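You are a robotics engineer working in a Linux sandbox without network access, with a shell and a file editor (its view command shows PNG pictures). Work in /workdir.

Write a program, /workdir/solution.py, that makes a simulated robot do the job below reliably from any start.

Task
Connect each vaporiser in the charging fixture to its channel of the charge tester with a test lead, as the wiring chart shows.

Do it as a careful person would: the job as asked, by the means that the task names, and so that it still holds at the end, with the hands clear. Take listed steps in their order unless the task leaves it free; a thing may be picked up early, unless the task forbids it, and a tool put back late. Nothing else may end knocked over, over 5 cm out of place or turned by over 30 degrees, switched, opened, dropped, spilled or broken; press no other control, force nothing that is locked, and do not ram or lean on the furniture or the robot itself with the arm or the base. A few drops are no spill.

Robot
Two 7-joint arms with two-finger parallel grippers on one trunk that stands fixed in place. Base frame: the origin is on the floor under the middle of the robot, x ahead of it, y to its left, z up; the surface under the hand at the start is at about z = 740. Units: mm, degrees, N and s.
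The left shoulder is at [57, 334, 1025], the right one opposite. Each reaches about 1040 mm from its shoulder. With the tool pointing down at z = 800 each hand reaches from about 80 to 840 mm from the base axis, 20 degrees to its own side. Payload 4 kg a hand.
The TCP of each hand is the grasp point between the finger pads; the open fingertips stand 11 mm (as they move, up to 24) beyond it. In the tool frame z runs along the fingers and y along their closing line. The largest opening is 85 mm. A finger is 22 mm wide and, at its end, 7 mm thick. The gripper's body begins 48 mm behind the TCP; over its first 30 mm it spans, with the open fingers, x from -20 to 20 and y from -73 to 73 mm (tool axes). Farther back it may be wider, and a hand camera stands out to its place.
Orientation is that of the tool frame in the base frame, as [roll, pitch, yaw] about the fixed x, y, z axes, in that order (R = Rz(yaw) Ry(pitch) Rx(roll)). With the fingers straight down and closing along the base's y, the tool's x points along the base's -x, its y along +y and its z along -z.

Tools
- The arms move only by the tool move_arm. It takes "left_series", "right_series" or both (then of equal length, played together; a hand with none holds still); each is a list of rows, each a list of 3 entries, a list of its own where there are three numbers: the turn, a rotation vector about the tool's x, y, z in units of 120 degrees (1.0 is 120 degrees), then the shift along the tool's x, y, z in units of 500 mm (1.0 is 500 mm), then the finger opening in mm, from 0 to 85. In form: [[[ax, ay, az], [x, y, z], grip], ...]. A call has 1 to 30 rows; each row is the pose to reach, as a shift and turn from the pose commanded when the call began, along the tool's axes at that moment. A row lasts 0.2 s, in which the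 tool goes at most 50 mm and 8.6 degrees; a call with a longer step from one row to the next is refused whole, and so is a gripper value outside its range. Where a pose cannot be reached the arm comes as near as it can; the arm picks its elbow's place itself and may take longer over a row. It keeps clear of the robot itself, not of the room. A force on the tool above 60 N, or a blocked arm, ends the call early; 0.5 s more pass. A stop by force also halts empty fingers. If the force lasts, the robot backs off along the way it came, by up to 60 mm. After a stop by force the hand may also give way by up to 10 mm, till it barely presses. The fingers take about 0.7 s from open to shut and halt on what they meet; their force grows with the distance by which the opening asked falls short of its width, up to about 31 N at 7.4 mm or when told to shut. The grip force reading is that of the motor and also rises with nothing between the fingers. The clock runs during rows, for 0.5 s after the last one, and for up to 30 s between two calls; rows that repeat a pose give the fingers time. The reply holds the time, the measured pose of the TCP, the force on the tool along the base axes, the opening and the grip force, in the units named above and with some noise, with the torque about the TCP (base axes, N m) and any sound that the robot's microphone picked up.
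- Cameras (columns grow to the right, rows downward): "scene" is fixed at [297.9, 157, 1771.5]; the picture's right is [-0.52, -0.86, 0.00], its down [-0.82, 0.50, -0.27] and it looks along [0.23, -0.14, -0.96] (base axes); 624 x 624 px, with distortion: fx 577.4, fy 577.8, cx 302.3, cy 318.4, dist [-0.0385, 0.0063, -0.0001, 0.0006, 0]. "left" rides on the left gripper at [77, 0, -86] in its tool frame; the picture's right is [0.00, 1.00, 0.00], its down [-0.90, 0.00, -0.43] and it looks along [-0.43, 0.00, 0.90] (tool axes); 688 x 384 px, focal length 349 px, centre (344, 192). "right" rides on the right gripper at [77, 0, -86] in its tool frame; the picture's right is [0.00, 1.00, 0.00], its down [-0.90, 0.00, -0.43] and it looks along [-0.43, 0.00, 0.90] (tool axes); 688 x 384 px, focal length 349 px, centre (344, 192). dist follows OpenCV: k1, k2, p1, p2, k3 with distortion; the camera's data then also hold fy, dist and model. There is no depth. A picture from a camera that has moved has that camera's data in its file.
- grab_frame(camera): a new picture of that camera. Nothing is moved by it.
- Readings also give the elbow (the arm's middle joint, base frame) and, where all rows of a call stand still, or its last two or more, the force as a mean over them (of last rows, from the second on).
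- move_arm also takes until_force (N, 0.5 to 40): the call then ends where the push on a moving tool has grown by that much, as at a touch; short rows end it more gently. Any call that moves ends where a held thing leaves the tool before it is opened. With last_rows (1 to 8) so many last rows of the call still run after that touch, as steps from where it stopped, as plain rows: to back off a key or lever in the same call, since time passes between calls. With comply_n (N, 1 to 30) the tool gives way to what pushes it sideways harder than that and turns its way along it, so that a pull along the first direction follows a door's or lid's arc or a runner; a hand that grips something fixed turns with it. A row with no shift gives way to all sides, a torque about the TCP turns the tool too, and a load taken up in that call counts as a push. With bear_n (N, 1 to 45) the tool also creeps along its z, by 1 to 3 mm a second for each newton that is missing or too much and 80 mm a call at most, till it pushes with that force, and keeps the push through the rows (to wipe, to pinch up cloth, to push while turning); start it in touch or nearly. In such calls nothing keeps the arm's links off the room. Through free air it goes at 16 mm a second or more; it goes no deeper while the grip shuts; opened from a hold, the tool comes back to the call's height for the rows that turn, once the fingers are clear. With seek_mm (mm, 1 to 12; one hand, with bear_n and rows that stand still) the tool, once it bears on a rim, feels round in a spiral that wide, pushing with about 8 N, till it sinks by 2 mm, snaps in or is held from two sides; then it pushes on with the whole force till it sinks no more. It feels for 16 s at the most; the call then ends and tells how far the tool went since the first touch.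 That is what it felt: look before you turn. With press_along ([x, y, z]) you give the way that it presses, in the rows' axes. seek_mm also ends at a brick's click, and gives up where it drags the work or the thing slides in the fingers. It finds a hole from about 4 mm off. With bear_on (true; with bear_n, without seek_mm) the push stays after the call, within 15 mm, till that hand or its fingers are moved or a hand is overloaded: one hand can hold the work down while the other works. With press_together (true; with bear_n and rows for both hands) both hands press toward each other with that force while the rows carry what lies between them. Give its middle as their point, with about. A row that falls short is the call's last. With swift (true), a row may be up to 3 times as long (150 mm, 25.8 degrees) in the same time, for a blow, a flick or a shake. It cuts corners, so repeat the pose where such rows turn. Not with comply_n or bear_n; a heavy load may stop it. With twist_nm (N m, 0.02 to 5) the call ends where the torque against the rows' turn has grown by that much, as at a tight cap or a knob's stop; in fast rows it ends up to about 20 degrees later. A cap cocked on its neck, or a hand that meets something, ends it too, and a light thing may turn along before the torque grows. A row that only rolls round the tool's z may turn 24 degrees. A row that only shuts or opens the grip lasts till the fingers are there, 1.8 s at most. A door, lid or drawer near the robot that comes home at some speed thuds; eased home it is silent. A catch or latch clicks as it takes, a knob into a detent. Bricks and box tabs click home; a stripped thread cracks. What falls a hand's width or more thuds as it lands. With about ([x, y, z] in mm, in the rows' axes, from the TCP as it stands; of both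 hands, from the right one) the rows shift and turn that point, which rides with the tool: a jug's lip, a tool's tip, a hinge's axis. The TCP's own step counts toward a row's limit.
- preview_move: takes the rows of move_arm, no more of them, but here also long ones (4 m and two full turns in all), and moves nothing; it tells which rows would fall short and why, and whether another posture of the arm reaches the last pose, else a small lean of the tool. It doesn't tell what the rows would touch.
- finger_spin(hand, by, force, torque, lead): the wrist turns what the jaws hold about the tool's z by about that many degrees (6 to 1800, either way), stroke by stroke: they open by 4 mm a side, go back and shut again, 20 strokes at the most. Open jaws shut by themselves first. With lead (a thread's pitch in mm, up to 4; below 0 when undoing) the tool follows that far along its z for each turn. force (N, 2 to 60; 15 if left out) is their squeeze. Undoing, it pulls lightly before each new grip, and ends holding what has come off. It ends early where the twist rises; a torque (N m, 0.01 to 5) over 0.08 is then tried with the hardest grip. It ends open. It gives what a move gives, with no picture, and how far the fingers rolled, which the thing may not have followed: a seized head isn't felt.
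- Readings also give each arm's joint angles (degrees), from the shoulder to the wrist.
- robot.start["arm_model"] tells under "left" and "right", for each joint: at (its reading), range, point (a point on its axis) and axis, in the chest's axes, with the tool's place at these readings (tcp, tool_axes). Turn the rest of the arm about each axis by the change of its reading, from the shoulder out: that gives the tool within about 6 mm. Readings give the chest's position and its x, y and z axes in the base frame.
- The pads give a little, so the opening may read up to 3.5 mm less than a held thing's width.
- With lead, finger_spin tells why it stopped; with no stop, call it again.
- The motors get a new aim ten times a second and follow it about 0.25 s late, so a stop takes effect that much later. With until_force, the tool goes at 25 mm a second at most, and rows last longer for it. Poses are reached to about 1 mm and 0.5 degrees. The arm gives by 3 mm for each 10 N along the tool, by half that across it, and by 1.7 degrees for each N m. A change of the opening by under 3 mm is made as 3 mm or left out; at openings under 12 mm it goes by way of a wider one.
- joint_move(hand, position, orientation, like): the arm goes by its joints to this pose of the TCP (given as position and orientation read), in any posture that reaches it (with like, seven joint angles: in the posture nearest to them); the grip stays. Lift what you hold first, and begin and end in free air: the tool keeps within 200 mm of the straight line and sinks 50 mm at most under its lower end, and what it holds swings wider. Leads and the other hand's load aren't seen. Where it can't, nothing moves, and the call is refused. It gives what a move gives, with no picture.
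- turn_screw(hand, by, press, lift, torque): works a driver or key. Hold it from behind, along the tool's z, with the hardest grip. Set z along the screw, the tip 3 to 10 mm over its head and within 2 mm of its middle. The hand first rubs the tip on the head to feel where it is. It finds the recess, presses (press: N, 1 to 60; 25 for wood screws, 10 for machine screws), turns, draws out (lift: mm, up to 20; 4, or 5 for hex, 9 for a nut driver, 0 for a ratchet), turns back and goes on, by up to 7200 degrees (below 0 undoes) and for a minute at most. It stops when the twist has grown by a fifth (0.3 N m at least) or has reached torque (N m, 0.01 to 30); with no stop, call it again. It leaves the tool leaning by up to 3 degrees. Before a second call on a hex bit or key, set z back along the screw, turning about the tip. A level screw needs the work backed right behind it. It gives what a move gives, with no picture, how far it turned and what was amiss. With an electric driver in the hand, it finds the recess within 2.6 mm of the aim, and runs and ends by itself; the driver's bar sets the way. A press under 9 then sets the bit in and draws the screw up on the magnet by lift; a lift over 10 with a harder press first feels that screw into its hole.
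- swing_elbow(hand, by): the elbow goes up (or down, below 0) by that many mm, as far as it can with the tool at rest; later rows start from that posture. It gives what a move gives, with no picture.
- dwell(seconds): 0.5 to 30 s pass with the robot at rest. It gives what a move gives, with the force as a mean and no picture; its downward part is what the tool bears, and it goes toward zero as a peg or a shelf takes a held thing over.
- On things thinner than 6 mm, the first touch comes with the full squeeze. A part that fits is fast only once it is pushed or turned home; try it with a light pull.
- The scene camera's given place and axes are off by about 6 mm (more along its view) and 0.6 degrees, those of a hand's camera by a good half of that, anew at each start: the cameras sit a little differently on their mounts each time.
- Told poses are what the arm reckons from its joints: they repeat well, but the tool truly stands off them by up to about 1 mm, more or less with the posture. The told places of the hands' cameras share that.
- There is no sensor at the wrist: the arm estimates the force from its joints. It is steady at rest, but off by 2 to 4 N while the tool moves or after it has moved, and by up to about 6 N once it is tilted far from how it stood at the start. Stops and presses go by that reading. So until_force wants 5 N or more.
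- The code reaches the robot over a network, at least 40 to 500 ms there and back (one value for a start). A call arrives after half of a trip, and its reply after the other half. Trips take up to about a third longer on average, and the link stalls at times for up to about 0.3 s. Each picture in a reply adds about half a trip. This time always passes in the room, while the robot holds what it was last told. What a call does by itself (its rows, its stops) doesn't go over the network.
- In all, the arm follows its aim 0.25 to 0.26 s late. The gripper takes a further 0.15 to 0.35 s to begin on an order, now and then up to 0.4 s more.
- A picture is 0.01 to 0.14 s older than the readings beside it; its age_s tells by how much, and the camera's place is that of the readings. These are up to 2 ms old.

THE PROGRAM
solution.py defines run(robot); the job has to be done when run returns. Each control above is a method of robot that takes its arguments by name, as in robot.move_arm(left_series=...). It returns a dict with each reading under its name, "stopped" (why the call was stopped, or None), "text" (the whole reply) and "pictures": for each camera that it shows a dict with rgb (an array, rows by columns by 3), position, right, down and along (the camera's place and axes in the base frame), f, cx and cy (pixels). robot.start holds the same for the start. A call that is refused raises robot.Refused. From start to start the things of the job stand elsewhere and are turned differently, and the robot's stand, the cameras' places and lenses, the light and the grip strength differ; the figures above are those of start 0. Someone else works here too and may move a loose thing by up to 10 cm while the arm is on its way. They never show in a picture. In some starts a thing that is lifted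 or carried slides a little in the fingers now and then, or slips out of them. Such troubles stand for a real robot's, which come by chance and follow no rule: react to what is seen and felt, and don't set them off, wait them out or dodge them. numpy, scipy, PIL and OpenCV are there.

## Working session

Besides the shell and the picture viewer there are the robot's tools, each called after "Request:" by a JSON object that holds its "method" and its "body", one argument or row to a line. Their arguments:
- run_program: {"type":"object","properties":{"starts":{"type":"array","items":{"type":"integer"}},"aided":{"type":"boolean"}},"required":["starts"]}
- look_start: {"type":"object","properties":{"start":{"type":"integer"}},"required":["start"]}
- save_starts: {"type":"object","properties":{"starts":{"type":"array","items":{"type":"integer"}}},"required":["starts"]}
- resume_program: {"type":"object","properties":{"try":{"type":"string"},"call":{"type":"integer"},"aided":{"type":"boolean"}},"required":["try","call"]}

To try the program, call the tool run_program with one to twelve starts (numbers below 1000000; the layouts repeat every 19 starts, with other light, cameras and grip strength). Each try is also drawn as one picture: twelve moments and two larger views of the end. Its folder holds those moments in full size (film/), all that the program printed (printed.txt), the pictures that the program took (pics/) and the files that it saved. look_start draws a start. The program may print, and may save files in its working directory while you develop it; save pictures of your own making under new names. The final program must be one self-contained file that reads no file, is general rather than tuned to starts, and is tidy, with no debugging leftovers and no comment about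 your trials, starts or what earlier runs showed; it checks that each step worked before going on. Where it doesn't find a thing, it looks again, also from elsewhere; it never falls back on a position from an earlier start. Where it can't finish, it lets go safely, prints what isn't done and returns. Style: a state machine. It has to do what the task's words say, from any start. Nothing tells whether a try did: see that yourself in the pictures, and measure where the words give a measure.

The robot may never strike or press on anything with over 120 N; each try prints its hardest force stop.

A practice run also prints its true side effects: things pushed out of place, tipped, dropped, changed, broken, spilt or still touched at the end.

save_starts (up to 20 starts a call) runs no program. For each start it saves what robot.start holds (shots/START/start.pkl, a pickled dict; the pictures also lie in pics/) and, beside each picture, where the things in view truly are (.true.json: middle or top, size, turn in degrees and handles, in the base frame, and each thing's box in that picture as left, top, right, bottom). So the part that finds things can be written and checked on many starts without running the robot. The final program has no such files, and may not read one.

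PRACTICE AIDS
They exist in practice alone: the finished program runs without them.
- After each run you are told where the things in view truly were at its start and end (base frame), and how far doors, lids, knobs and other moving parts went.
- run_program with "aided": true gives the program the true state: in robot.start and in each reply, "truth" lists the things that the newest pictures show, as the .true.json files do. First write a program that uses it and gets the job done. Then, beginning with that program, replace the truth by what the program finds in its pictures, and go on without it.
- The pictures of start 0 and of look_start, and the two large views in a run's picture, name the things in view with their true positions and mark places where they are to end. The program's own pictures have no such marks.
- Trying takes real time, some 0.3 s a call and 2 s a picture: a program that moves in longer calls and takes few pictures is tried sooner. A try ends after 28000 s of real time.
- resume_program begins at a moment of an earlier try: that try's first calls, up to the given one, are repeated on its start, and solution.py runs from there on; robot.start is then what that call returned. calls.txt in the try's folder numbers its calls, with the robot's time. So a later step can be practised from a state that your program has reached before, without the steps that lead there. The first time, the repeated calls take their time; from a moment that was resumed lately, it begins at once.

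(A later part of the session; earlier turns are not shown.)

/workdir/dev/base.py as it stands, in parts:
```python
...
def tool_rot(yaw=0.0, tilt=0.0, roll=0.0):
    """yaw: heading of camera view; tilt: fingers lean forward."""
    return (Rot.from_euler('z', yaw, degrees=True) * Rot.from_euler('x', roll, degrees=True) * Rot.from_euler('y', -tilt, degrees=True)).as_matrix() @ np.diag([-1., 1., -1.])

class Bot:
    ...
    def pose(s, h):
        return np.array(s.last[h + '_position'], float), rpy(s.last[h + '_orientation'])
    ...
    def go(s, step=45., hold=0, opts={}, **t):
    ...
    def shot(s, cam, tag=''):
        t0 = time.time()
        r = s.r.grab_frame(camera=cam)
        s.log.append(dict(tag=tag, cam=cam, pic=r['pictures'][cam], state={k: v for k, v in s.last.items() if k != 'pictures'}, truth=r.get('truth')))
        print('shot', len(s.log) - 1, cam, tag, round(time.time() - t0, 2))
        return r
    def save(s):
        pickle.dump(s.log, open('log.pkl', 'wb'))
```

View /workdir/v/a.png

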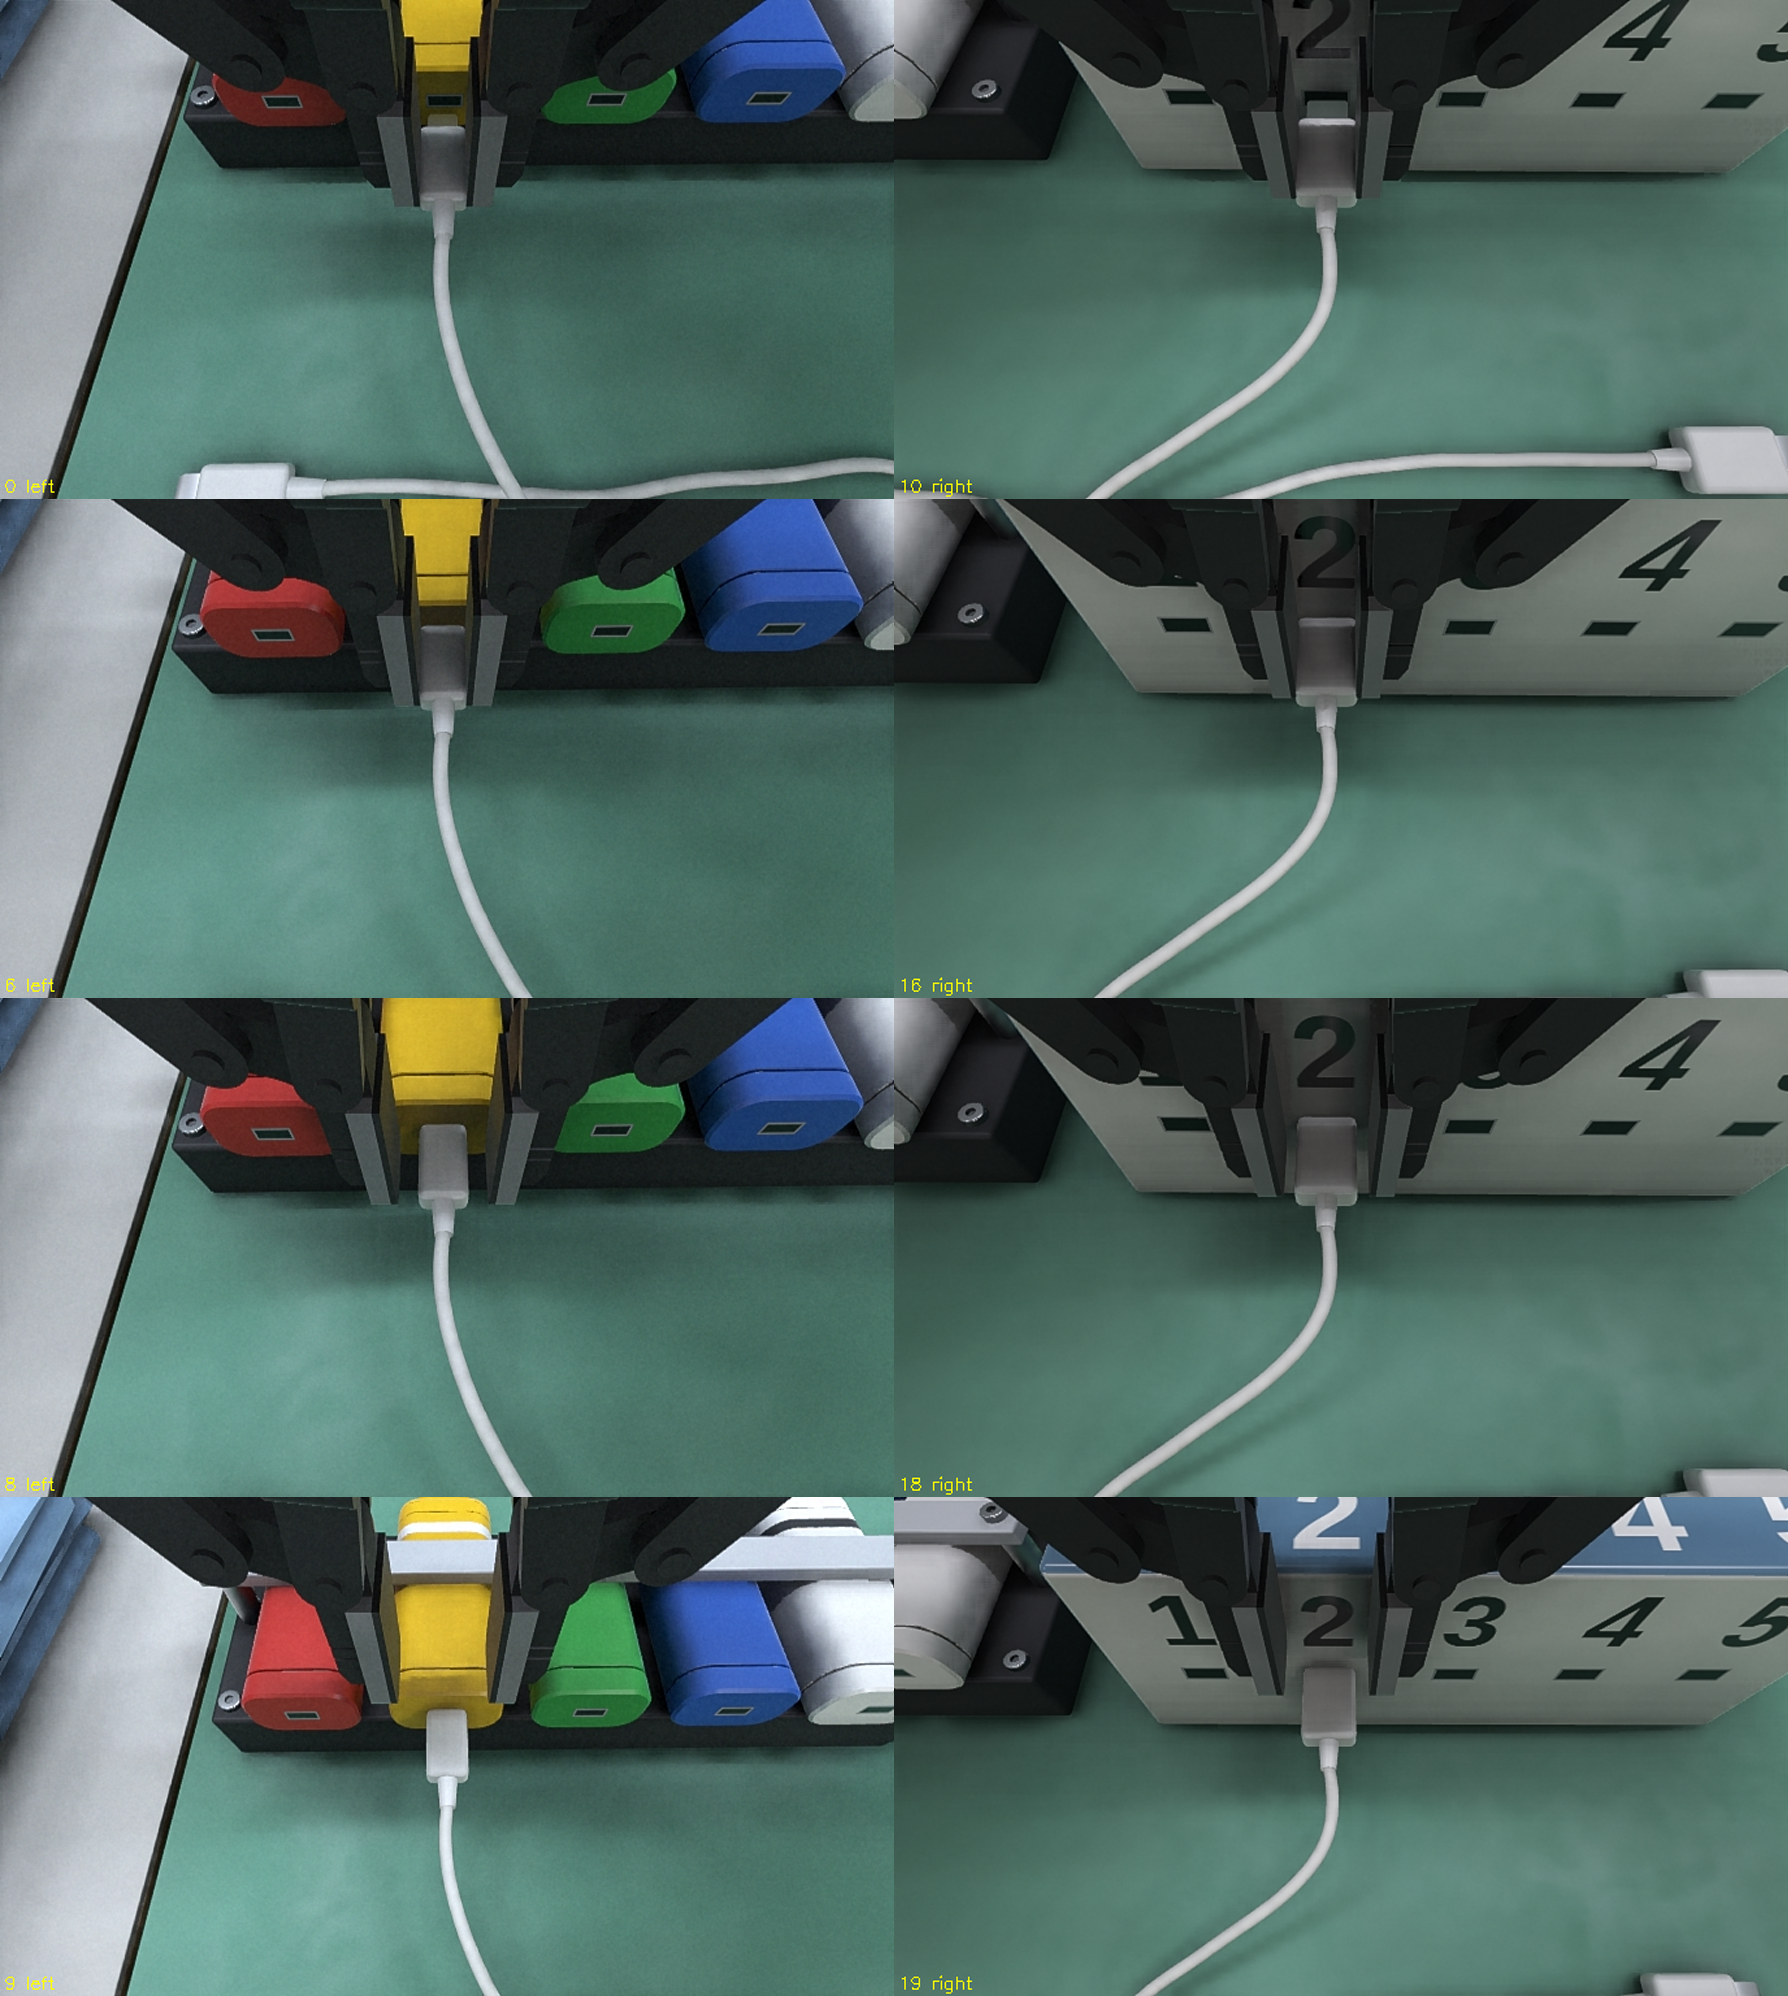

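```bash
cd /workdir; cat >> dev/base.py <<'EOF'

def rel(b, h, d, n=1, g=None, hold=0, quiet=False, **opts):
    p, R = b.pose(h)
    if g is not None: b.grip[h] = g
    d = R.T @ np.array(d, float)
    rows = [[[0, 0, 0], list(d * k / n / 500), b.grip[h]] for k in range(1, n + 1)]
    b.last = b.r.move_arm(**{h + '_series': rows + [rows[-1]] * hold}, **opts)
    L = b.last
    extra = [l[:60] for l in L['text'].split('\n') if not l.startswith(('left', 'right', 'chest', 'clock'))]
    if not quiet: print(h, L[h + '_position'], L[h + '_orientation'], L[h + '_wrist_force'], L[h + '_torque'], L[h + '_gripper_width'], L[h + '_grasp_force'], extra, [(t['centre'], t['yaw'], t['tilt']) for t in L.get('truth', []) if 'plug' in t['name'] and t['centre'][2] > 760 and (t['name'][0] == 's') == (h == 'left')], L['clock'])
    return L
EOF
cat dev/base.py > solution.py; cat >> solution.py <<'EOF'

def run(robot):
    b = Bot(robot)
    b.last = robot.dwell(seconds=0.5)
    b.grip = {'left': 0, 'right': 0}
    for h, c in (('left', [581, 237.8, 801.3]), ('right', [579, -53.2, 800.5])):
        c = np.array(c)
        for dy, dz in [(0, 0), (1.5, 0), (-1.5, 0), (0, 1.5), (0, -1.5), (2.5, 0), (0, 2.5), (0, -2.5), (3.5, 0)]:
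            t = c + [0, dy, dz]
            for i in range(2):
                rel(b, h, t - b.pose(h)[0], 1, hold=1, quiet=i == 0)
            print('offset', dy, dz)
            L = rel(b, h, [26, 0, 0], 13, until_force=26)
            if 'snap' in L['text']: print(L.keys(), L['text'][-300:])
            rel(b, h, [0, 0, 0], 1, hold=1)
            rel(b, h, [-30, 0, 0], 10, until_force=35)
    b.save()
EOF
```

```text
(no output)
```

Request:
{"method": "resume_program", "body": {
  "try": "runs/004_start0",
  "call": 25,
  "aided": true
}}

```text
start 0: the program ran to its end; ended at 195 s after 91 calls; force stops 0; side effects: test lead a is still touched; test lead b is still touched; picture: runs/006_start0/film.png
truly, at the start (base frame, mm): test lead middle [401.0, -39.0, 742.0]; small plug middle [362.0, 185.0, 744.0], turned 5.0 degrees; large plug middle [435.0, -266.0, 744.0], turned -171.0 degrees; test lead middle [374.0, -27.0, 743.0]; small plug middle [403.0, 200.0, 744.0], turned 0.0 degrees; large plug middle [357.0, -256.0, 744.0], turned 174.0 degrees; test lead middle [454.0, -14.0, 742.0]; small plug middle [437.0, 214.0, 744.0], turned 4.0 degrees; large plug middle [473.0, -244.0, 744.0], turned -176.0 degrees; test lead middle [505.0, 62.0, 742.0]; small plug middle [504.0, 291.0, 744.0], turned 0.0 degrees; large plug middle [506.0, -169.0, 744.0], turned -180.0 degrees; test lead middle [538.0, -1.0, 742.0]; small plug middle [556.0, 227.0, 744.0], turned -5.0 degrees; large plug middle [519.0, -231.0, 744.0], turned 175.0 degrees; pink vaporiser middle [592.0, -365.0, 795.0], turned -96.0 degrees
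truly, at the end (base frame, mm): test lead middle [401.0, -39.0, 742.0]; small plug middle [362.0, 185.0, 744.0], turned 5.0 degrees; large plug middle [435.0, -266.0, 744.0], turned -171.0 degrees; test lead middle [374.0, -27.0, 743.0]; small plug middle [403.0, 200.0, 744.0], turned 0.0 degrees; large plug middle [357.0, -256.0, 744.0], turned 174.0 degrees; test lead middle [454.0, -14.0, 742.0]; small plug middle [437.0, 214.0, 744.0], turned 4.0 degrees; large plug middle [473.0, -244.0, 744.0], turned -176.0 degrees; test lead middle [501.0, 62.0, 742.0]; small plug middle [504.0, 291.0, 744.0], turned 0.0 degrees; large plug middle [506.0, -169.0, 744.0], turned -180.0 degrees; test lead middle [465.0, 102.0, 763.0]; small plug middle [558.0, 241.0, 781.0], turned -92.0 degrees; large plug middle [556.0, -49.0, 780.0], turned -89.0 degrees; folded work shirt middle [616.0, 558.0, 769.0], turned -89.0 degrees
0, -50.0, 780.0], -90.0, 86)] 159.2
offset 2.5 0
right [585.2, -49.5, 799.2] [-179.2, -2.7, -179.6] [-2.9, -1.8, 0.5] [0.09, -0.18, -0.05] 16.8 30.7 ['stopped in row 11 (right hand): the force on the tool change'] [([585.0, -49.0, 779.0], -89.0, 85)] 162.1
right [585.0, -49.9, 799.7] [-179.5, -1.7, -179.9] [-0.6, 0.5, 1.5] [-0.12, 0.18, -0.1] 16.8 30.6 [] [([585.0, -50.0, 779.0], -90.0, 86)] 163.2
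right [555.8, -50.4, 800.9] [-179.5, -1.5, -179.9] [0.6, -0.1, 1.6] [0.07, 0.0, -0.09] 16.8 30.6 [] [([556.0, -50.0, 780.0], -90.0, 86)] 165.9
right [579.5, -53.6, 802.9] [-179.5, -1.6, -179.9] [1.0, -1.5, 0.3] [0.2, 0.08, -0.13] 16.8 31.3 [] [([580.0, -53.0, 782.0], -90.0, 86)] 168.1
offset 0 2.5
right [589.5, -53.2, 802.4] [-179.4, -2.6, -179.8] [-2.4, -1.9, -0.4] [-0.07, -0.22, -0.09] 16.8 30.1 ['stopped in row 13 (right hand): the force on the tool change'] [([590.0, -53.0, 782.0], -90.0, 85)] 171.4
right [589.1, -53.2, 802.1] [-179.5, -1.7, 180.0] [-1.6, -1.0, 1.0] [-0.31, 0.01, -0.13] 16.8 30.6 [] [([589.0, -53.0, 782.0], -90.0, 86)] 172.6
right [559.6, -52.3, 803.6] [-179.6, -1.5, -179.9] [0.0, -0.4, 0.1] [0.09, -0.18, -0.06] 16.8 30.7 [] [([560.0, -52.0, 783.0], -90.0, 86)] 175.3
right [579.3, -53.0, 798.6] [-179.6, -1.5, -179.9] [0.4, -0.6, 0.8] [0.06, -0.09, 0.03] 16.8 30.8 [] [([579.0, -52.0, 778.0], -90.0, 86)] 178.3
offset 0 -2.5
right [585.2, -52.2, 798.1] [-179.2, -2.4, -179.9] [-2.3, 0.0, 0.0] [0.04, 0.0, 0.06] 17.1 30.7 ['stopped in row 12 (right hand): the force on the tool change'] [([585.0, -52.0, 777.0], -90.0, 85)] 181.3
right [585.0, -52.9, 798.9] [-179.4, -2.0, -179.9] [-2.5, -0.3, 0.6] [0.15, -0.1, 0.0] 17.1 30.7 [] [([585.0, -53.0, 778.0], -90.0, 86)] 182.4
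right [555.9, -53.4, 797.9] [-179.4, -1.7, 180.0] [1.5, -1.9, 0.4] [0.44, 0.01, -0.03] 17.1 30.4 [] [([556.0, -53.0, 777.0], -90.0, 86)] 185.9
right [579.5, -49.8, 800.7] [-179.4, -1.7, 180.0] [0.5, -1.4, 1.0] [0.06, -0.14, -0.12] 17.1 30.7 [] [([580.0, -50.0, 780.0], -90.0, 86)] 188.1
offset 3.5 0
right [585.7, -48.6, 800.2] [-179.0, -3.5, -179.6] [-1.0, -0.5, 1.5] [0.03, -0.23, -0.02] 16.8 30.7 ['stopped in row 12 (right hand): the force on the tool change'] [([585.0, -48.0, 779.0], -89.0, 84)] 191.2
right [585.7, -48.7, 800.2] [-179.0, -3.5, -179.6] [-0.3, -0.6, 1.3] [0.05, -0.25, 0.0] 16.8 31.0 [] [([585.0, -48.0, 779.0], -89.0, 84)] 192.3
right [556.6, -49.2, 800.1] [-179.0, -3.5, -179.6] [1.3, 0.4, 1.3] [0.13, 0.08, -0.07] 16.8 30.8 [] [([556.0, -49.0, 780.0], -89.0, 84)] 195.0
```

```bash
cd /workdir; grep -v dict_keys $(ls -d runs/* | tail -1)/printed.txt | grep -E '^(left|right) \[|^offset' | cut -c1-260; grep -m1 -A12 dict_keys $(ls -d runs/* | tail -1)/printed.txt
```

```text
left [581.6, 238.0, 801.5] [179.8, 0.2, 179.9] [1.5, 0.0, -0.8] [-0.01, 0.33, 0.02] 13.2 30.4 [] [([582.0, 238.0, 780.0], -90.0, 90)] 28.0
offset 0 0
left [593.7, 237.8, 801.3] [179.8, -0.7, 179.7] [-0.8, -1.2, -0.9] [0.04, 0.24, 0.02] 12.9 30.8 ['heard: snap', 'stopped in row 13 (left hand): the force on the tool changed'] [([594.0, 238.0, 780.0], -90.0, 90)] 31.5
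left [593.5, 237.8, 801.1] [179.7, -0.1, 179.7] [-1.3, -2.6, -0.8] [0.0, 0.18, 0.04] 12.9 30.9 [] [([594.0, 238.0, 780.0], -90.0, 90)] 32.6
left [564.2, 238.3, 801.5] [179.6, 0.0, 179.8] [1.9, 0.5, -0.1] [-0.06, 0.26, -0.01] 12.9 30.3 ['heard: pop'] [([564.0, 238.0, 780.0], -90.0, 90)] 35.3
left [580.6, 238.6, 801.2] [179.6, 0.0, 179.7] [1.3, -0.3, 0.2] [0.14, 0.09, -0.06] 12.9 31.0 [] [([581.0, 239.0, 780.0], -90.0, 90)] 37.5
offset 1.5 0
left [593.7, 237.9, 801.5] [179.4, -0.7, 179.7] [-2.2, -1.5, -0.3] [0.05, -0.05, -0.01] 13.2 30.9 ['heard: snap', 'stopped in row 13 (left hand): the force on the tool changed'] [([594.0, 238.0, 780.0], -90.0, 90)] 41.0
left [593.6, 238.0, 801.4] [179.8, -0.4, 179.6] [-2.3, -2.0, -1.1] [0.0, -0.01, 0.01] 12.9 31.0 [] [([594.0, 238.0, 780.0], -90.0, 90)] 42.1
left [564.9, 239.4, 801.5] [179.7, 0.0, 179.7] [1.7, -0.7, 1.1] [0.04, 0.18, -0.02] 12.9 30.9 ['heard: pop'] [([565.0, 239.0, 780.0], -90.0, 90)] 44.9
left [580.6, 235.9, 801.5] [179.7, 0.0, 179.8] [1.4, 0.1, -0.2] [-0.02, 0.27, -0.02] 12.9 30.9 [] [([581.0, 236.0, 780.0], -90.0, 90)] 47.0
offset -1.5 0
left [587.8, 235.6, 801.1] [179.6, -1.7, 179.4] [1.2, -0.7, -1.6] [-0.03, 0.28, -0.03] 12.9 31.0 ['stopped in row 11 (left hand): the force on the tool changed'] [([587.0, 235.0, 780.0], -91.0, 89)] 50.0
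left [587.9, 236.1, 800.9] [179.6, -1.8, 179.4] [-0.2, -1.0, -1.5] [-0.07, 0.28, -0.05] 12.9 30.7 [] [([587.0, 236.0, 780.0], -91.0, 89)] 51.1
left [558.5, 236.0, 800.8] [179.6, -1.7, 179.4] [1.7, 0.2, -1.3] [0.01, 0.19, -0.05] 12.9 30.8 [] [([558.0, 236.0, 780.0], -91.0, 89)] 53.9
left [581.4, 238.2, 803.0] [179.6, -1.7, 179.4] [0.9, -0.4, -0.5] [0.04, 0.13, -0.06] 12.9 30.3 [] [([581.0, 238.0, 782.0], -91.0, 89)] 56.1
offset 0 1.5
left [594.6, 237.8, 802.7] [179.3, -3.3, 179.3] [0.3, 0.8, -1.1] [-0.17, 0.08, 0.12] 13.2 30.8 ['heard: snap', 'stopped in row 13 (left hand): the force on the tool changed'] [([593.0, 238.0, 781.0], -91.0, 85)] 59.7
left [594.6, 237.8, 802.7] [179.3, -3.4, 179.3] [0.6, 1.1, -1.2] [-0.19, 0.07, 0.11] 13.2 30.7 [] [([593.0, 238.0, 781.0], -91.0, 85)] 60.8
left [565.5, 237.7, 802.4] [179.3, -3.4, 179.3] [0.9, -0.1, -0.6] [0.03, 0.07, -0.01] 12.9 30.9 ['heard: pop'] [([564.0, 238.0, 781.0], -91.0, 85)] 63.5
left [581.8, 237.2, 799.9] [179.3, -3.4, 179.3] [1.5, 0.4, -0.9] [-0.09, 0.22, -0.03] 12.9 30.5 [] [([580.0, 237.0, 779.0], -91.0, 85)] 65.7
offset 0 -1.5
left [589.2, 237.0, 799.4] [179.0, -5.3, 179.1] [1.1, 0.0, -0.5] [-0.08, 0.26, -0.07] 12.9 30.9 ['stopped in row 12 (left hand): the force on the tool changed'] [([587.0, 237.0, 778.0], -91.0, 83)] 68.8
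left [589.2, 237.1, 799.8] [179.0, -5.2, 179.1] [1.2, 0.0, -0.3] [-0.07, 0.23, -0.07] 12.9 30.4 [] [([587.0, 237.0, 779.0], -91.0, 83)] 69.9
left [560.3, 237.3, 799.5] [179.0, -5.2, 179.2] [1.1, -0.1, 0.3] [0.05, 0.13, -0.04] 12.9 30.6 [] [([558.0, 238.0, 778.0], -91.0, 83)] 72.6
left [581.2, 240.5, 801.0] [179.0, -5.2, 179.1] [1.1, 1.0, -0.1] [-0.22, 0.13, 0.01] 12.9 31.0 [] [([579.0, 241.0, 780.0], -91.0, 83)] 74.8
offset 2.5 0
left [590.1, 239.5, 801.6] [178.7, -7.1, 179.1] [0.3, -0.3, -0.8] [0.03, 0.06, 0.02] 12.9 31.1 ['stopped in row 12 (left hand): the force on the tool changed'] [([587.0, 240.0, 781.0], -91.0, 82)] 77.9
left [590.1, 239.7, 801.6] [178.7, -7.1, 179.1] [0.4, 0.0, -0.2] [0.05, 0.01, 0.03] 12.9 31.1 [] [([587.0, 240.0, 781.0], -91.0, 82)] 79.0
left [560.6, 239.9, 801.6] [178.7, -7.1, 179.1] [2.6, 0.5, -1.0] [-0.05, 0.33, -0.05] 12.9 30.9 [] [([558.0, 240.0, 780.0], -91.0, 82)] 81.7
left [581.2, 237.4, 803.5] [178.7, -7.1, 179.1] [1.3, -0.9, -0.6] [0.16, 0.16, 0.06] 12.9 30.9 [] [([579.0, 238.0, 782.0], -91.0, 81)] 83.9
offset 0 2.5
left [593.1, 237.5, 804.4] [178.6, -8.9, 179.0] [0.5, -0.4, -1.3] [0.09, 0.16, 0.04] 12.9 31.2 ['stopped in row 13 (left hand): the force on the tool changed'] [([590.0, 238.0, 783.0], -91.0, 80)] 87.3
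left [593.1, 237.5, 804.4] [178.6, -8.9, 179.0] [0.6, -0.4, -1.4] [0.1, 0.15, 0.02] 12.9 31.4 [] [([590.0, 238.0, 783.0], -91.0, 80)] 88.4
left [563.6, 237.7, 804.6] [178.5, -8.9, 178.9] [1.9, 0.4, 0.6] [-0.04, 0.16, 0.02] 12.9 31.1 [] [([561.0, 238.0, 783.0], -91.0, 80)] 91.1
left [581.3, 237.2, 799.2] [178.5, -9.0, 178.9] [1.4, -0.2, -0.4] [-0.04, 0.21, -0.05] 12.9 30.9 [] [([578.0, 238.0, 778.0], -91.0, 80)] 93.3
offset 0 -2.5
left [591.5, 237.4, 798.8] [178.2, -10.9, 178.7] [-0.2, -1.1, 0.1] [0.01, 0.11, -0.06] 12.9 31.1 ['stopped in row 13 (left hand): the force on the tool changed'] [([588.0, 238.0, 778.0], -91.0, 78)] 96.5
left [591.5, 237.4, 798.8] [178.2, -10.9, 178.8] [0.1, -0.8, 0.2] [-0.01, 0.06, -0.03] 12.9 30.5 [] [([588.0, 238.0, 778.0], -91.0, 78)] 97.7
left [562.0, 237.8, 798.9] [178.2, -10.9, 178.8] [2.1, -0.6, -0.8] [0.03, 0.31, -0.01] 12.9 30.3 [] [([558.0, 239.0, 778.0], -91.0, 78)] 100.3
left [581.2, 241.0, 801.0] [178.2, -11.0, 178.8] [0.2, 0.1, -0.9] [-0.14, 0.07, 0.04] 12.9 31.3 [] [([577.0, 242.0, 780.0], -91.0, 78)] 102.5
offset 3.5 0
left [592.6, 240.4, 801.3] [178.0, -13.2, 178.6] [1.7, 0.4, -0.3] [-0.25, 0.3, 0.06] 13.2 31.3 ['stopped in row 13 (left hand): the force on the tool changed'] [([588.0, 241.0, 781.0], -92.0, 75)] 106.0
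left [592.6, 240.5, 801.7] [177.9, -13.2, 178.7] [1.8, 0.2, -0.4] [-0.2, 0.3, 0.04] 13.2 30.6 [] [([588.0, 241.0, 781.0], -92.0, 75)] 107.1
left [563.2, 240.7, 801.9] [177.9, -13.2, 178.7] [3.4, -0.1, 0.8] [-0.02, 0.46, 0.03] 12.9 30.5 [] [([558.0, 242.0, 781.0], -92.0, 75)] 109.8
right [578.6, -53.3, 800.8] [-179.9, 0.3, 180.0] [-0.2, -2.9, 0.8] [0.31, -0.14, 0.02] 16.8 30.8 [] [([580.0, -53.0, 780.0], -90.0, 90)] 112.0
offset 0 0
right [592.8, -53.3, 800.7] [-179.6, -0.2, 179.9] [-2.3, -1.2, 3.0] [-0.09, -0.36, -0.03] 16.8 30.6 ['heard: snap', 'stopped in row 13 (right hand): the force on the tool change'] [([594.0, -53.0, 780.0], -90.0, 90)] 115.7
right [592.7, -53.5, 800.6] [180.0, 0.1, 179.8] [-1.5, -1.2, 1.5] [0.0, -0.24, 0.0] 16.8 30.3 [] [([594.0, -53.0, 780.0], -90.0, 90)] 116.8
right [563.1, -53.9, 800.9] [180.0, 0.1, 179.8] [1.4, -0.4, 0.0] [0.22, 0.09, 0.0] 16.8 30.5 ['heard: pop'] [([564.0, -53.0, 780.0], -90.0, 90)] 119.5
right [578.7, -51.9, 801.2] [180.0, 0.1, 179.8] [0.8, -0.8, -0.6] [-0.05, -0.03, -0.05] 16.8 30.5 [] [([580.0, -51.0, 781.0], -90.0, 90)] 121.7
offset 1.5 0
right [592.9, -53.1, 800.6] [-179.6, -0.3, 179.8] [-0.6, -2.8, 3.4] [-0.21, 0.06, -0.17] 16.8 31.0 ['heard: snap', 'stopped in row 13 (right hand): the force on the tool change'] [([594.0, -53.0, 780.0], -90.0, 90)] 125.2
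right [592.8, -53.1, 800.4] [-179.7, 0.2, 179.8] [-2.1, -3.0, 0.6] [-0.15, -0.05, -0.1] 16.8 30.4 [] [([594.0, -53.0, 780.0], -90.0, 90)] 126.3
right [563.0, -51.3, 800.6] [-179.8, 0.4, 179.8] [0.9, -0.8, 0.4] [0.29, 0.05, -0.12] 16.8 30.6 ['heard: pop'] [([564.0, -51.0, 780.0], -90.0, 90)] 129.0
right [579.4, -54.4, 801.5] [-179.8, 0.4, 179.8] [0.8, -0.6, 1.8] [-0.03, -0.11, -0.07] 16.8 30.7 [] [([581.0, -54.0, 781.0], -90.0, 90)] 131.2
offset -1.5 0
right [593.0, -53.3, 800.8] [-179.5, -0.2, 179.9] [-2.4, -0.6, 0.7] [-0.03, -0.72, -0.27] 16.8 30.7 ['heard: snap', 'stopped in row 13 (right hand): the force on the tool change'] [([594.0, -53.0, 780.0], -90.0, 90)] 134.8
right [593.0, -53.5, 800.7] [-180.0, -0.1, 179.9] [-1.9, -0.5, 0.8] [-0.02, 0.02, -0.11] 16.8 30.8 [] [([594.0, -53.0, 780.0], -90.0, 90)] 135.9
right [563.6, -54.8, 801.4] [-179.9, 0.1, 179.9] [0.9, -1.0, -0.5] [0.32, -0.01, -0.08] 16.8 30.8 ['heard: pop'] [([565.0, -54.0, 781.0], -90.0, 90)] 138.6
right [579.0, -53.7, 802.3] [-179.9, 0.0, 179.9] [-0.3, -1.4, 0.7] [0.19, -0.07, -0.02] 16.8 30.3 [] [([580.0, -53.0, 782.0], -90.0, 90)] 140.8
offset 0 1.5
right [592.7, -53.2, 801.7] [-179.8, -0.7, 179.9] [-21.7, -6.7, 5.2] [0.2, -0.13, -0.32] 16.8 30.7 ['heard: snap'] [([594.0, -53.0, 781.0], -90.0, 87)] 144.2
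right [592.9, -53.2, 801.5] [-179.8, -0.3, 179.8] [-21.6, -6.4, 6.0] [0.08, -0.21, -0.2] 16.8 31.0 [] [([594.0, -53.0, 781.0], -90.0, 87)] 145.2
right [575.1, -53.9, 802.4] [-180.0, 0.3, 179.9] [1.7, -1.4, 0.7] [0.19, 0.07, -0.08] 16.8 30.8 ['heard: pop'] [([576.0, -53.0, 782.0], -90.0, 88)] 147.9
right [579.5, -52.5, 799.4] [-180.0, 0.3, 179.9] [-0.9, -1.4, 1.2] [0.08, -0.39, 0.02] 16.8 31.1 [] [([581.0, -52.0, 779.0], -90.0, 88)] 150.2
offset 0 -1.5
right [584.7, -52.3, 798.6] [-179.4, -1.6, -179.9] [-1.0, -1.1, 1.6] [0.07, -0.11, 0.01] 17.1 31.0 ['stopped in row 12 (right hand): the force on the tool change'] [([585.0, -52.0, 778.0], -90.0, 86)] 153.2
right [584.7, -52.3, 798.6] [-179.4, -1.7, -180.0] [-0.5, -1.1, 1.8] [0.14, -0.12, -0.02] 17.1 30.8 [] [([585.0, -52.0, 778.0], -90.0, 86)] 154.3
right [555.7, -52.4, 798.1] [-179.4, -1.6, -180.0] [0.7, 0.7, -0.2] [0.08, 0.03, -0.05] 16.8 31.0 [] [([556.0, -52.0, 778.0], -90.0, 86)] 157.1
right [578.7, -50.4, 800.4] [-179.4, -1.7, -180.0] [-0.5, -0.6, 0.8] [0.1, -0.34, -0.06] 16.8 30.8 [] [([579.0, -50.0, 780.0], -90.0, 86)] 159.2
offset 2.5 0
right [585.2, -49.5, 799.2] [-179.2, -2.7, -179.6] [-2.9, -1.8, 0.5] [0.09, -0.18, -0.05] 16.8 30.7 ['stopped in row 11 (right hand): the force on the tool change'] [([585.0, -49.0, 779.0], -89.0, 85)] 162.1
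right [585.0, -49.9, 799.7] [-179.5, -1.7, -179.9] [-0.6, 0.5, 1.5] [-0.12, 0.18, -0.1] 16.8 30.6 [] [([585.0, -50.0, 779.0], -90.0, 86)] 163.2
right [555.8, -50.4, 800.9] [-179.5, -1.5, -179.9] [0.6, -0.1, 1.6] [0.07, 0.0, -0.09] 16.8 30.6 [] [([556.0, -50.0, 780.0], -90.0, 86)] 165.9
right [579.5, -53.6, 802.9] [-179.5, -1.6, -179.9] [1.0, -1.5, 0.3] [0.2, 0.08, -0.13] 16.8 31.3 [] [([580.0, -53.0, 782.0], -90.0, 86)] 168.1
offset 0 2.5
right [589.5, -53.2, 802.4] [-179.4, -2.6, -179.8] [-2.4, -1.9, -0.4] [-0.07, -0.22, -0.09] 16.8 30.1 ['stopped in row 13 (right hand): the force on the tool change'] [([590.0, -53.0, 782.0], -90.0, 85)] 171.4
right [589.1, -53.2, 802.1] [-179.5, -1.7, 180.0] [-1.6, -1.0, 1.0] [-0.31, 0.01, -0.13] 16.8 30.6 [] [([589.0, -53.0, 782.0], -90.0, 86)] 172.6
right [559.6, -52.3, 803.6] [-179.6, -1.5, -179.9] [0.0, -0.4, 0.1] [0.09, -0.18, -0.06] 16.8 30.7 [] [([560.0, -52.0, 783.0], -90.0, 86)] 175.3
right [579.3, -53.0, 798.6] [-179.6, -1.5, -179.9] [0.4, -0.6, 0.8] [0.06, -0.09, 0.03] 16.8 30.8 [] [([579.0, -52.0, 778.0], -90.0, 86)] 178.3
offset 0 -2.5
right [585.2, -52.2, 798.1] [-179.2, -2.4, -179.9] [-2.3, 0.0, 0.0] [0.04, 0.0, 0.06] 17.1 30.7 ['stopped in row 12 (right hand): the force on the tool change'] [([585.0, -52.0, 777.0], -90.0, 85)] 181.3
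right [585.0, -52.9, 798.9] [-179.4, -2.0, -179.9] [-2.5, -0.3, 0.6] [0.15, -0.1, 0.0] 17.1 30.7 [] [([585.0, -53.0, 778.0], -90.0, 86)] 182.4
right [555.9, -53.4, 797.9] [-179.4, -1.7, 180.0] [1.5, -1.9, 0.4] [0.44, 0.01, -0.03] 17.1 30.4 [] [([556.0, -53.0, 777.0], -90.0, 86)] 185.9
right [579.5, -49.8, 800.7] [-179.4, -1.7, 180.0] [0.5, -1.4, 1.0] [0.06, -0.14, -0.12] 17.1 30.7 [] [([580.0, -50.0, 780.0], -90.0, 86)] 188.1
offset 3.5 0
right [585.7, -48.6, 800.2] [-179.0, -3.5, -179.6] [-1.0, -0.5, 1.5] [0.03, -0.23, -0.02] 16.8 30.7 ['stopped in row 12 (right hand): the force on the tool change'] [([585.0, -48.0, 779.0], -89.0, 84)] 191.2
right [585.7, -48.7, 800.2] [-179.0, -3.5, -179.6] [-0.3, -0.6, 1.3] [0.05, -0.25, 0.0] 16.8 31.0 [] [([585.0, -48.0, 779.0], -89.0, 84)] 192.3
right [556.6, -49.2, 800.1] [-179.0, -3.5, -179.6] [1.3, 0.4, 1.3] [0.13, 0.08, -0.07] 16.8 30.8 [] [([556.0, -49.0, 780.0], -89.0, 84)] 195.0
dict_keys(['stopped', 'text', 'clock', 'left_position', 'left_orientation', 'left_wrist_force', 'left_torque', 'left_gripper_width', 'left_grasp_force', 'left_joint angles', 'left_elbow', 'right_position', 'right_orientation', 'right_wrist_force', 'right_torque', 'right_gripper_width', 'right_grasp_force', 'right_joint angles', 'right_elbow', "left joints allow a turn about the tool's z of", 'chest position', 'chest axes', 'heard', 'stopped in row 13 (left hand)', 'truth', 'pictures']) of: [50.0, -360.0]
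chest position: [-0.0, -0.0, 1024.7]
chest axes: [[1.0, -0.0001, 0.0], [0.0001, 1.0, 0.0], [0.0, 0.0, 1.0]]
heard: snap
stopped in row 13 (left hand): the force on the tool changed by as much as was asked; the commanded pose now lies on the row's line, as far along as the tool got
left [593.5, 237.8, 801.1] [179.7, -0.1, 179.7] [-1.3, -2.6, -0.8] [0.0, 0.18, 0.04] 12.9 30.9 [] [([594.0, 238.0, 780.0], -90.0, 90)] 32.6
left [564.2, 238.3, 801.5] [179.6, 0.0, 179.8] [1.9, 0.5, -0.1] [-0.06, 0.26, -0.01] 12.9 30.3 ['heard: pop'] [([564.0, 238.0, 780.0], -90.0, 90)] 35.3
left [580.6, 238.6, 801.2] [179.6, 0.0, 179.7] [1.3, -0.3, 0.2] [0.14, 0.09, -0.06] 12.9 31.0 [] [([581.0, 239.0, 780.0], -90.0, 90)] 37.5
offset 1.5 0
left [593.7, 237.9, 801.5] [179.4, -0.7, 179.7] [-2.2, -1.5, -0.3] [0.05, -0.05, -0.01] 13.2 30.9 ['heard: snap', 'stopped in row 13 (left hand): the force on the tool changed'] [([594.0, 238.0, 780.0], -90.0, 90)] 41.0
dict_keys(['stopped', 'text', 'clock', 'left_position', 'left_orientation', 'left_wrist_force', 'left_torque', 'left_gripper_width', 'left_grasp_force', 'left_joint angles', 'left_elbow', 'right_position', 'right_orientation', 'right_wrist_force', 'right_torque', 'right_gripper_width', 'right_grasp_force', 'right_joint angles', 'right_elbow', "left joints allow a turn about the tool's z of", 'chest position', 'chest axes', 'heard', 'stopped in row 13 (left hand)', 'truth', 'pictures']) ol's z of: [50.0, -360.0]
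chest position: [-0.0, -0.0, 1024.7]
chest axes: [[1.0, 0.0, 0.0], [0.0, 1.0, 0.0], [0.0, 0.0, 1.0]]
```

```bash
cd /workdir; cat dev/base.py > solution.py; cat >> solution.py <<'EOF'

def hd(y): return np.array([math.cos(math.radians(y)), math.sin(math.radians(y)), 0])
def plugs(b, name):
    return [(t['centre'], t['yaw'], t['tilt']) for t in b.r.grab_frame(camera='scene')['truth'] if t['name'] == name]
def run(robot):
    b = Bot(robot)
    up = np.array([0, 0, 1.])
    # start 14: S (629,294), L (620,-165)
    S = np.array([629, 294, 0.]); L = np.array([620, -165, 0.])
    b.go(left=(S + [-4, 0, 830], tool_rot(0), 0), right=(L + [-2, 0, 830], tool_rot(0), 0))
    b.shot('left'); b.shot('right')
    b.go(left=(S + [-4, 0, 778], tool_rot(0), 0), right=(L + [-2, 0, 779], tool_rot(0), 0), step=20)
    for h in ('left', 'right'):
        rel(b, h, [0, 0, -12], 8, until_force=6)
        b.shot(h)
        rel(b, h, [0, 0, -1.2], 1, hold=1)
        for i in range(4):
            rel(b, h, [-10, 0, 0], 2, hold=1)
            print(plugs(b, 'small plug' if h == 'left' else 'large plug')[-1])
        b.shot(h)
        rel(b, h, [0, 0, 40], 2, hold=1)
        b.shot(h)
    s = plugs(b, 'small plug'); l = plugs(b, 'large plug'); print(s, l)
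    s = s[-1]; l = l[-1]
    S = np.array([*s[0][:2], 768.]) - hd(s[1] + 90) * 1.5; L = np.array([*l[0][:2], 768.]) - hd(l[1] + 90) * 4
    Rs, Rl = tool_rot(s[1] + 90), tool_rot(l[1] + 90)
    b.go(left=(S + 100 * up, tool_rot(0), 22), right=(L + 100 * up, tool_rot(0), 26))
    b.go(left=(S + 100 * up, Rs), right=(L + 100 * up, Rl))
    b.go(left=(S + 10 * up, Rs), right=(L + 10 * up, Rl), step=20)
    b.go(left=(S, Rs), right=(L, Rl), hold=1)
    b.go(left=(S, Rs, 0), right=(L, Rl, 0), hold=2)
    b.shot('left'); b.shot('right')
    b.go(left=(S + [-20, -5, 60], tool_rot(90)), right=(L + [-20, 5, 60], tool_rot(-90)), step=15)
    b.shot('left'); b.shot('right'); b.shot('scene')
    for i in range(20):
        r = rel(b, 'left', [0, 2.5, 0], 1, hold=2)
        print('      ', r['right_wrist_force'], np.linalg.norm(np.array(r['left_position']) - r['right_position']))
        if r['left_wrist_force'][1] < -7: break
    b.shot('left'); b.shot('right'); b.shot('scene')
    rel(b, 'left', [0, -30, 0], 2, hold=2)
    b.go(left=([600, 288, 830], tool_rot(0)), right=([600, -53, 830], tool_rot(0)), step=20)
    b.go(left=([630, 288, 804], tool_rot(0)), right=([626, -53, 803.5], tool_rot(0)), step=20)
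    b.shot('left'); b.shot('right'); b.shot('scene')
    b.save()
EOF
```

```text
(no output)
```

Request:
{"method": "run_program", "body": {
  "starts": [14],
  "aided": true
}}

```text
start 14: the program ran to its end; ended at 69 s after 74 calls; force stops 2, the hardest at 73 N; side effects: none; picture: runs/007_start14/film.png
truly, at the start (base frame, mm): test lead middle [432.0, -43.0, 743.0]; small plug middle [389.0, 181.0, 744.0], turned 11.0 degrees; large plug middle [472.0, -269.0, 744.0], turned -170.0 degrees; test lead middle [424.0, 46.0, 742.0]; small plug middle [461.0, 271.0, 744.0], turned -9.0 degrees; large plug middle [387.0, -182.0, 744.0], turned 171.0 degrees; test lead middle [585.0, -14.0, 742.0]; small plug middle [613.0, 213.0, 744.0], turned -7.0 degrees; large plug middle [559.0, -243.0, 744.0], turned 173.0 degrees; test lead middle [534.0, 39.0, 742.0]; small plug middle [551.0, 267.0, 744.0], turned -4.0 degrees; large plug middle [517.0, -192.0, 744.0], turned 176.0 degrees; test lead middle [626.0, 65.0, 742.0]; small plug middle [629.0, 294.0, 744.0], turned -1.0 degrees; large plug middle [620.0, -165.0, 744.0], turned 179.0 degrees; pink vaporiser middle [642.0, -365.0, 795.0], turned -96.0 degrees
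truly, at the end (base frame, mm): test lead middle [432.0, -43.0, 743.0]; small plug middle [389.0, 181.0, 744.0], turned 11.0 degrees; large plug middle [472.0, -269.0, 744.0], turned -170.0 degrees; test lead middle [424.0, 46.0, 742.0]; large plug middle [387.0, -182.0, 744.0], turned 171.0 degrees; test lead middle [585.0, -14.0, 742.0]; small plug middle [613.0, 213.0, 744.0], turned -7.0 degrees; large plug middle [559.0, -243.0, 744.0], turned 173.0 degrees; test lead middle [534.0, 39.0, 742.0]; small plug middle [551.0, 267.0, 744.0], turned -4.0 degrees; large plug middle [517.0, -192.0, 744.0], turned 176.0 degrees; test lead middle [625.0, 65.0, 742.0]; small plug middle [628.0, 294.0, 744.0], turned 0.0 degrees; large plug middle [621.0, -166.0, 744.0], turned 179.0 degrees; wiring chart middle [858.0, -81.0, 873.0], turned -97.0 degrees; folded work shirt middle [666.0, 558.0, 769.0], turned -89.0 degrees
, -0.1, -89.8] [-0.6, -1.1, -0.3] [0.18, -0.1, 0.0] 0.0 29.5 ['stops so far: 2, the hardest at 73 N'] [] 52.5
       [1.5, -2.6, -0.5] 474.7179689036428
left [607.2, 320.4, 827.9] [179.9, -0.1, -89.8] [-0.6, -1.4, 0.0] [0.14, -0.21, -0.11] 0.0 29.4 ['stops so far: 2, the hardest at 73 N'] [] 53.7
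       [1.6, -2.6, -0.6] 477.9185495458405
left [607.1, 322.1, 827.8] [179.9, -0.1, -89.8] [-1.3, -1.2, 0.0] [0.13, -0.4, -0.16] 0.0 29.8 ['stops so far: 2, the hardest at 73 N'] [] 54.9
       [1.7, -2.6, -0.5] 479.6185567719414
left [607.4, 325.2, 828.0] [179.9, -0.1, -89.8] [-0.6, -0.9, 0.2] [0.08, -0.09, 0.01] 0.0 29.2 ['stops so far: 2, the hardest at 73 N'] [] 56.1
       [1.6, -2.6, -0.7] 482.72101673741116
left [606.8, 327.2, 827.9] [179.9, -0.1, -89.8] [-1.6, -2.0, -0.4] [0.18, -0.35, 0.03] 0.0 30.0 ['stops so far: 2, the hardest at 73 N'] [] 57.4
       [1.6, -2.7, -0.6] 484.7157827015745
left [607.1, 330.1, 828.1] [179.9, -0.1, -89.8] [-1.3, -1.7, -1.0] [0.2, -0.24, 0.05] 0.0 29.5 ['stops so far: 2, the hardest at 73 N'] [] 58.6
       [1.6, -2.6, -0.5] 487.6180985156314
left [606.5, 332.3, 828.2] [179.9, -0.1, -89.8] [-0.9, -0.6, -0.8] [0.01, -0.2, -0.04] 0.0 29.7 ['stops so far: 2, the hardest at 73 N'] [] 59.8
       [1.6, -2.6, -0.6] 489.8132297110808
left [607.5, 334.8, 828.0] [179.9, -0.1, -89.8] [-0.5, -1.0, -0.6] [0.06, -0.07, 0.06] 0.0 30.0 ['stops so far: 2, the hardest at 73 N'] [] 61.0
       [1.6, -2.6, -0.6] 492.32060692195284
left [606.8, 337.3, 828.5] [179.9, -0.1, -89.8] [-0.5, -0.8, -1.0] [0.11, -0.17, 0.03] 0.0 29.6 ['stops so far: 2, the hardest at 73 N'] [] 62.2
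       [1.7, -2.6, -0.6] 494.8154605506986
shot 13 left  0.73
shot 14 right  0.43
shot 15 scene  0.7
left [606.8, 307.6, 828.5] [179.9, -0.1, -89.8] [-1.8, -0.5, -0.2] [0.18, -0.3, -0.02] 0.0 29.8 ['stops so far: 2, the hardest at 73 N'] [] 64.0
move 12 2.37 [] None 67.1
    left [599.4 288.1 829. ] [-0.6  0.1 -1. ] [-0.  -0.3 -0.5] [-1.0, 0.7, -0.6] 0.0 29.2 [-10.4, 46.8, -26.3, 83.1, 23.2, 55.2, 158.6]
    right [600.9 -52.1 830.3] [0.9 0.9 0.3] [-0. -0.  0.] [2.5, -2.3, 2.8] 0.0 0.0 [11.3, 56.9, -36.0, 65.1, 32.2, 67.4, 133.4]
move 2 0.77 [] None 68.2
    left [631.  288.3 803.9] [ 1.   0.3 -0.1] [0.4 0.1 0.1] [-1.0, -0.9, -0.5] 0.0 29.3 [-8.7, 52.4, -25.2, 76.1, 24.1, 57.0, 158.9]
    right [626.2 -53.2 803.8] [ 0.2 -0.2  0.3] [ 0.   0.1 -0.1] [1.1, -2.2, 3.4] 0.0 0.0 [11.8, 61.4, -35.1, 59.7, 33.0, 67.8, 135.7]
shot 16 left  0.68
shot 17 right  0.41
shot 18 scene  0.71
```

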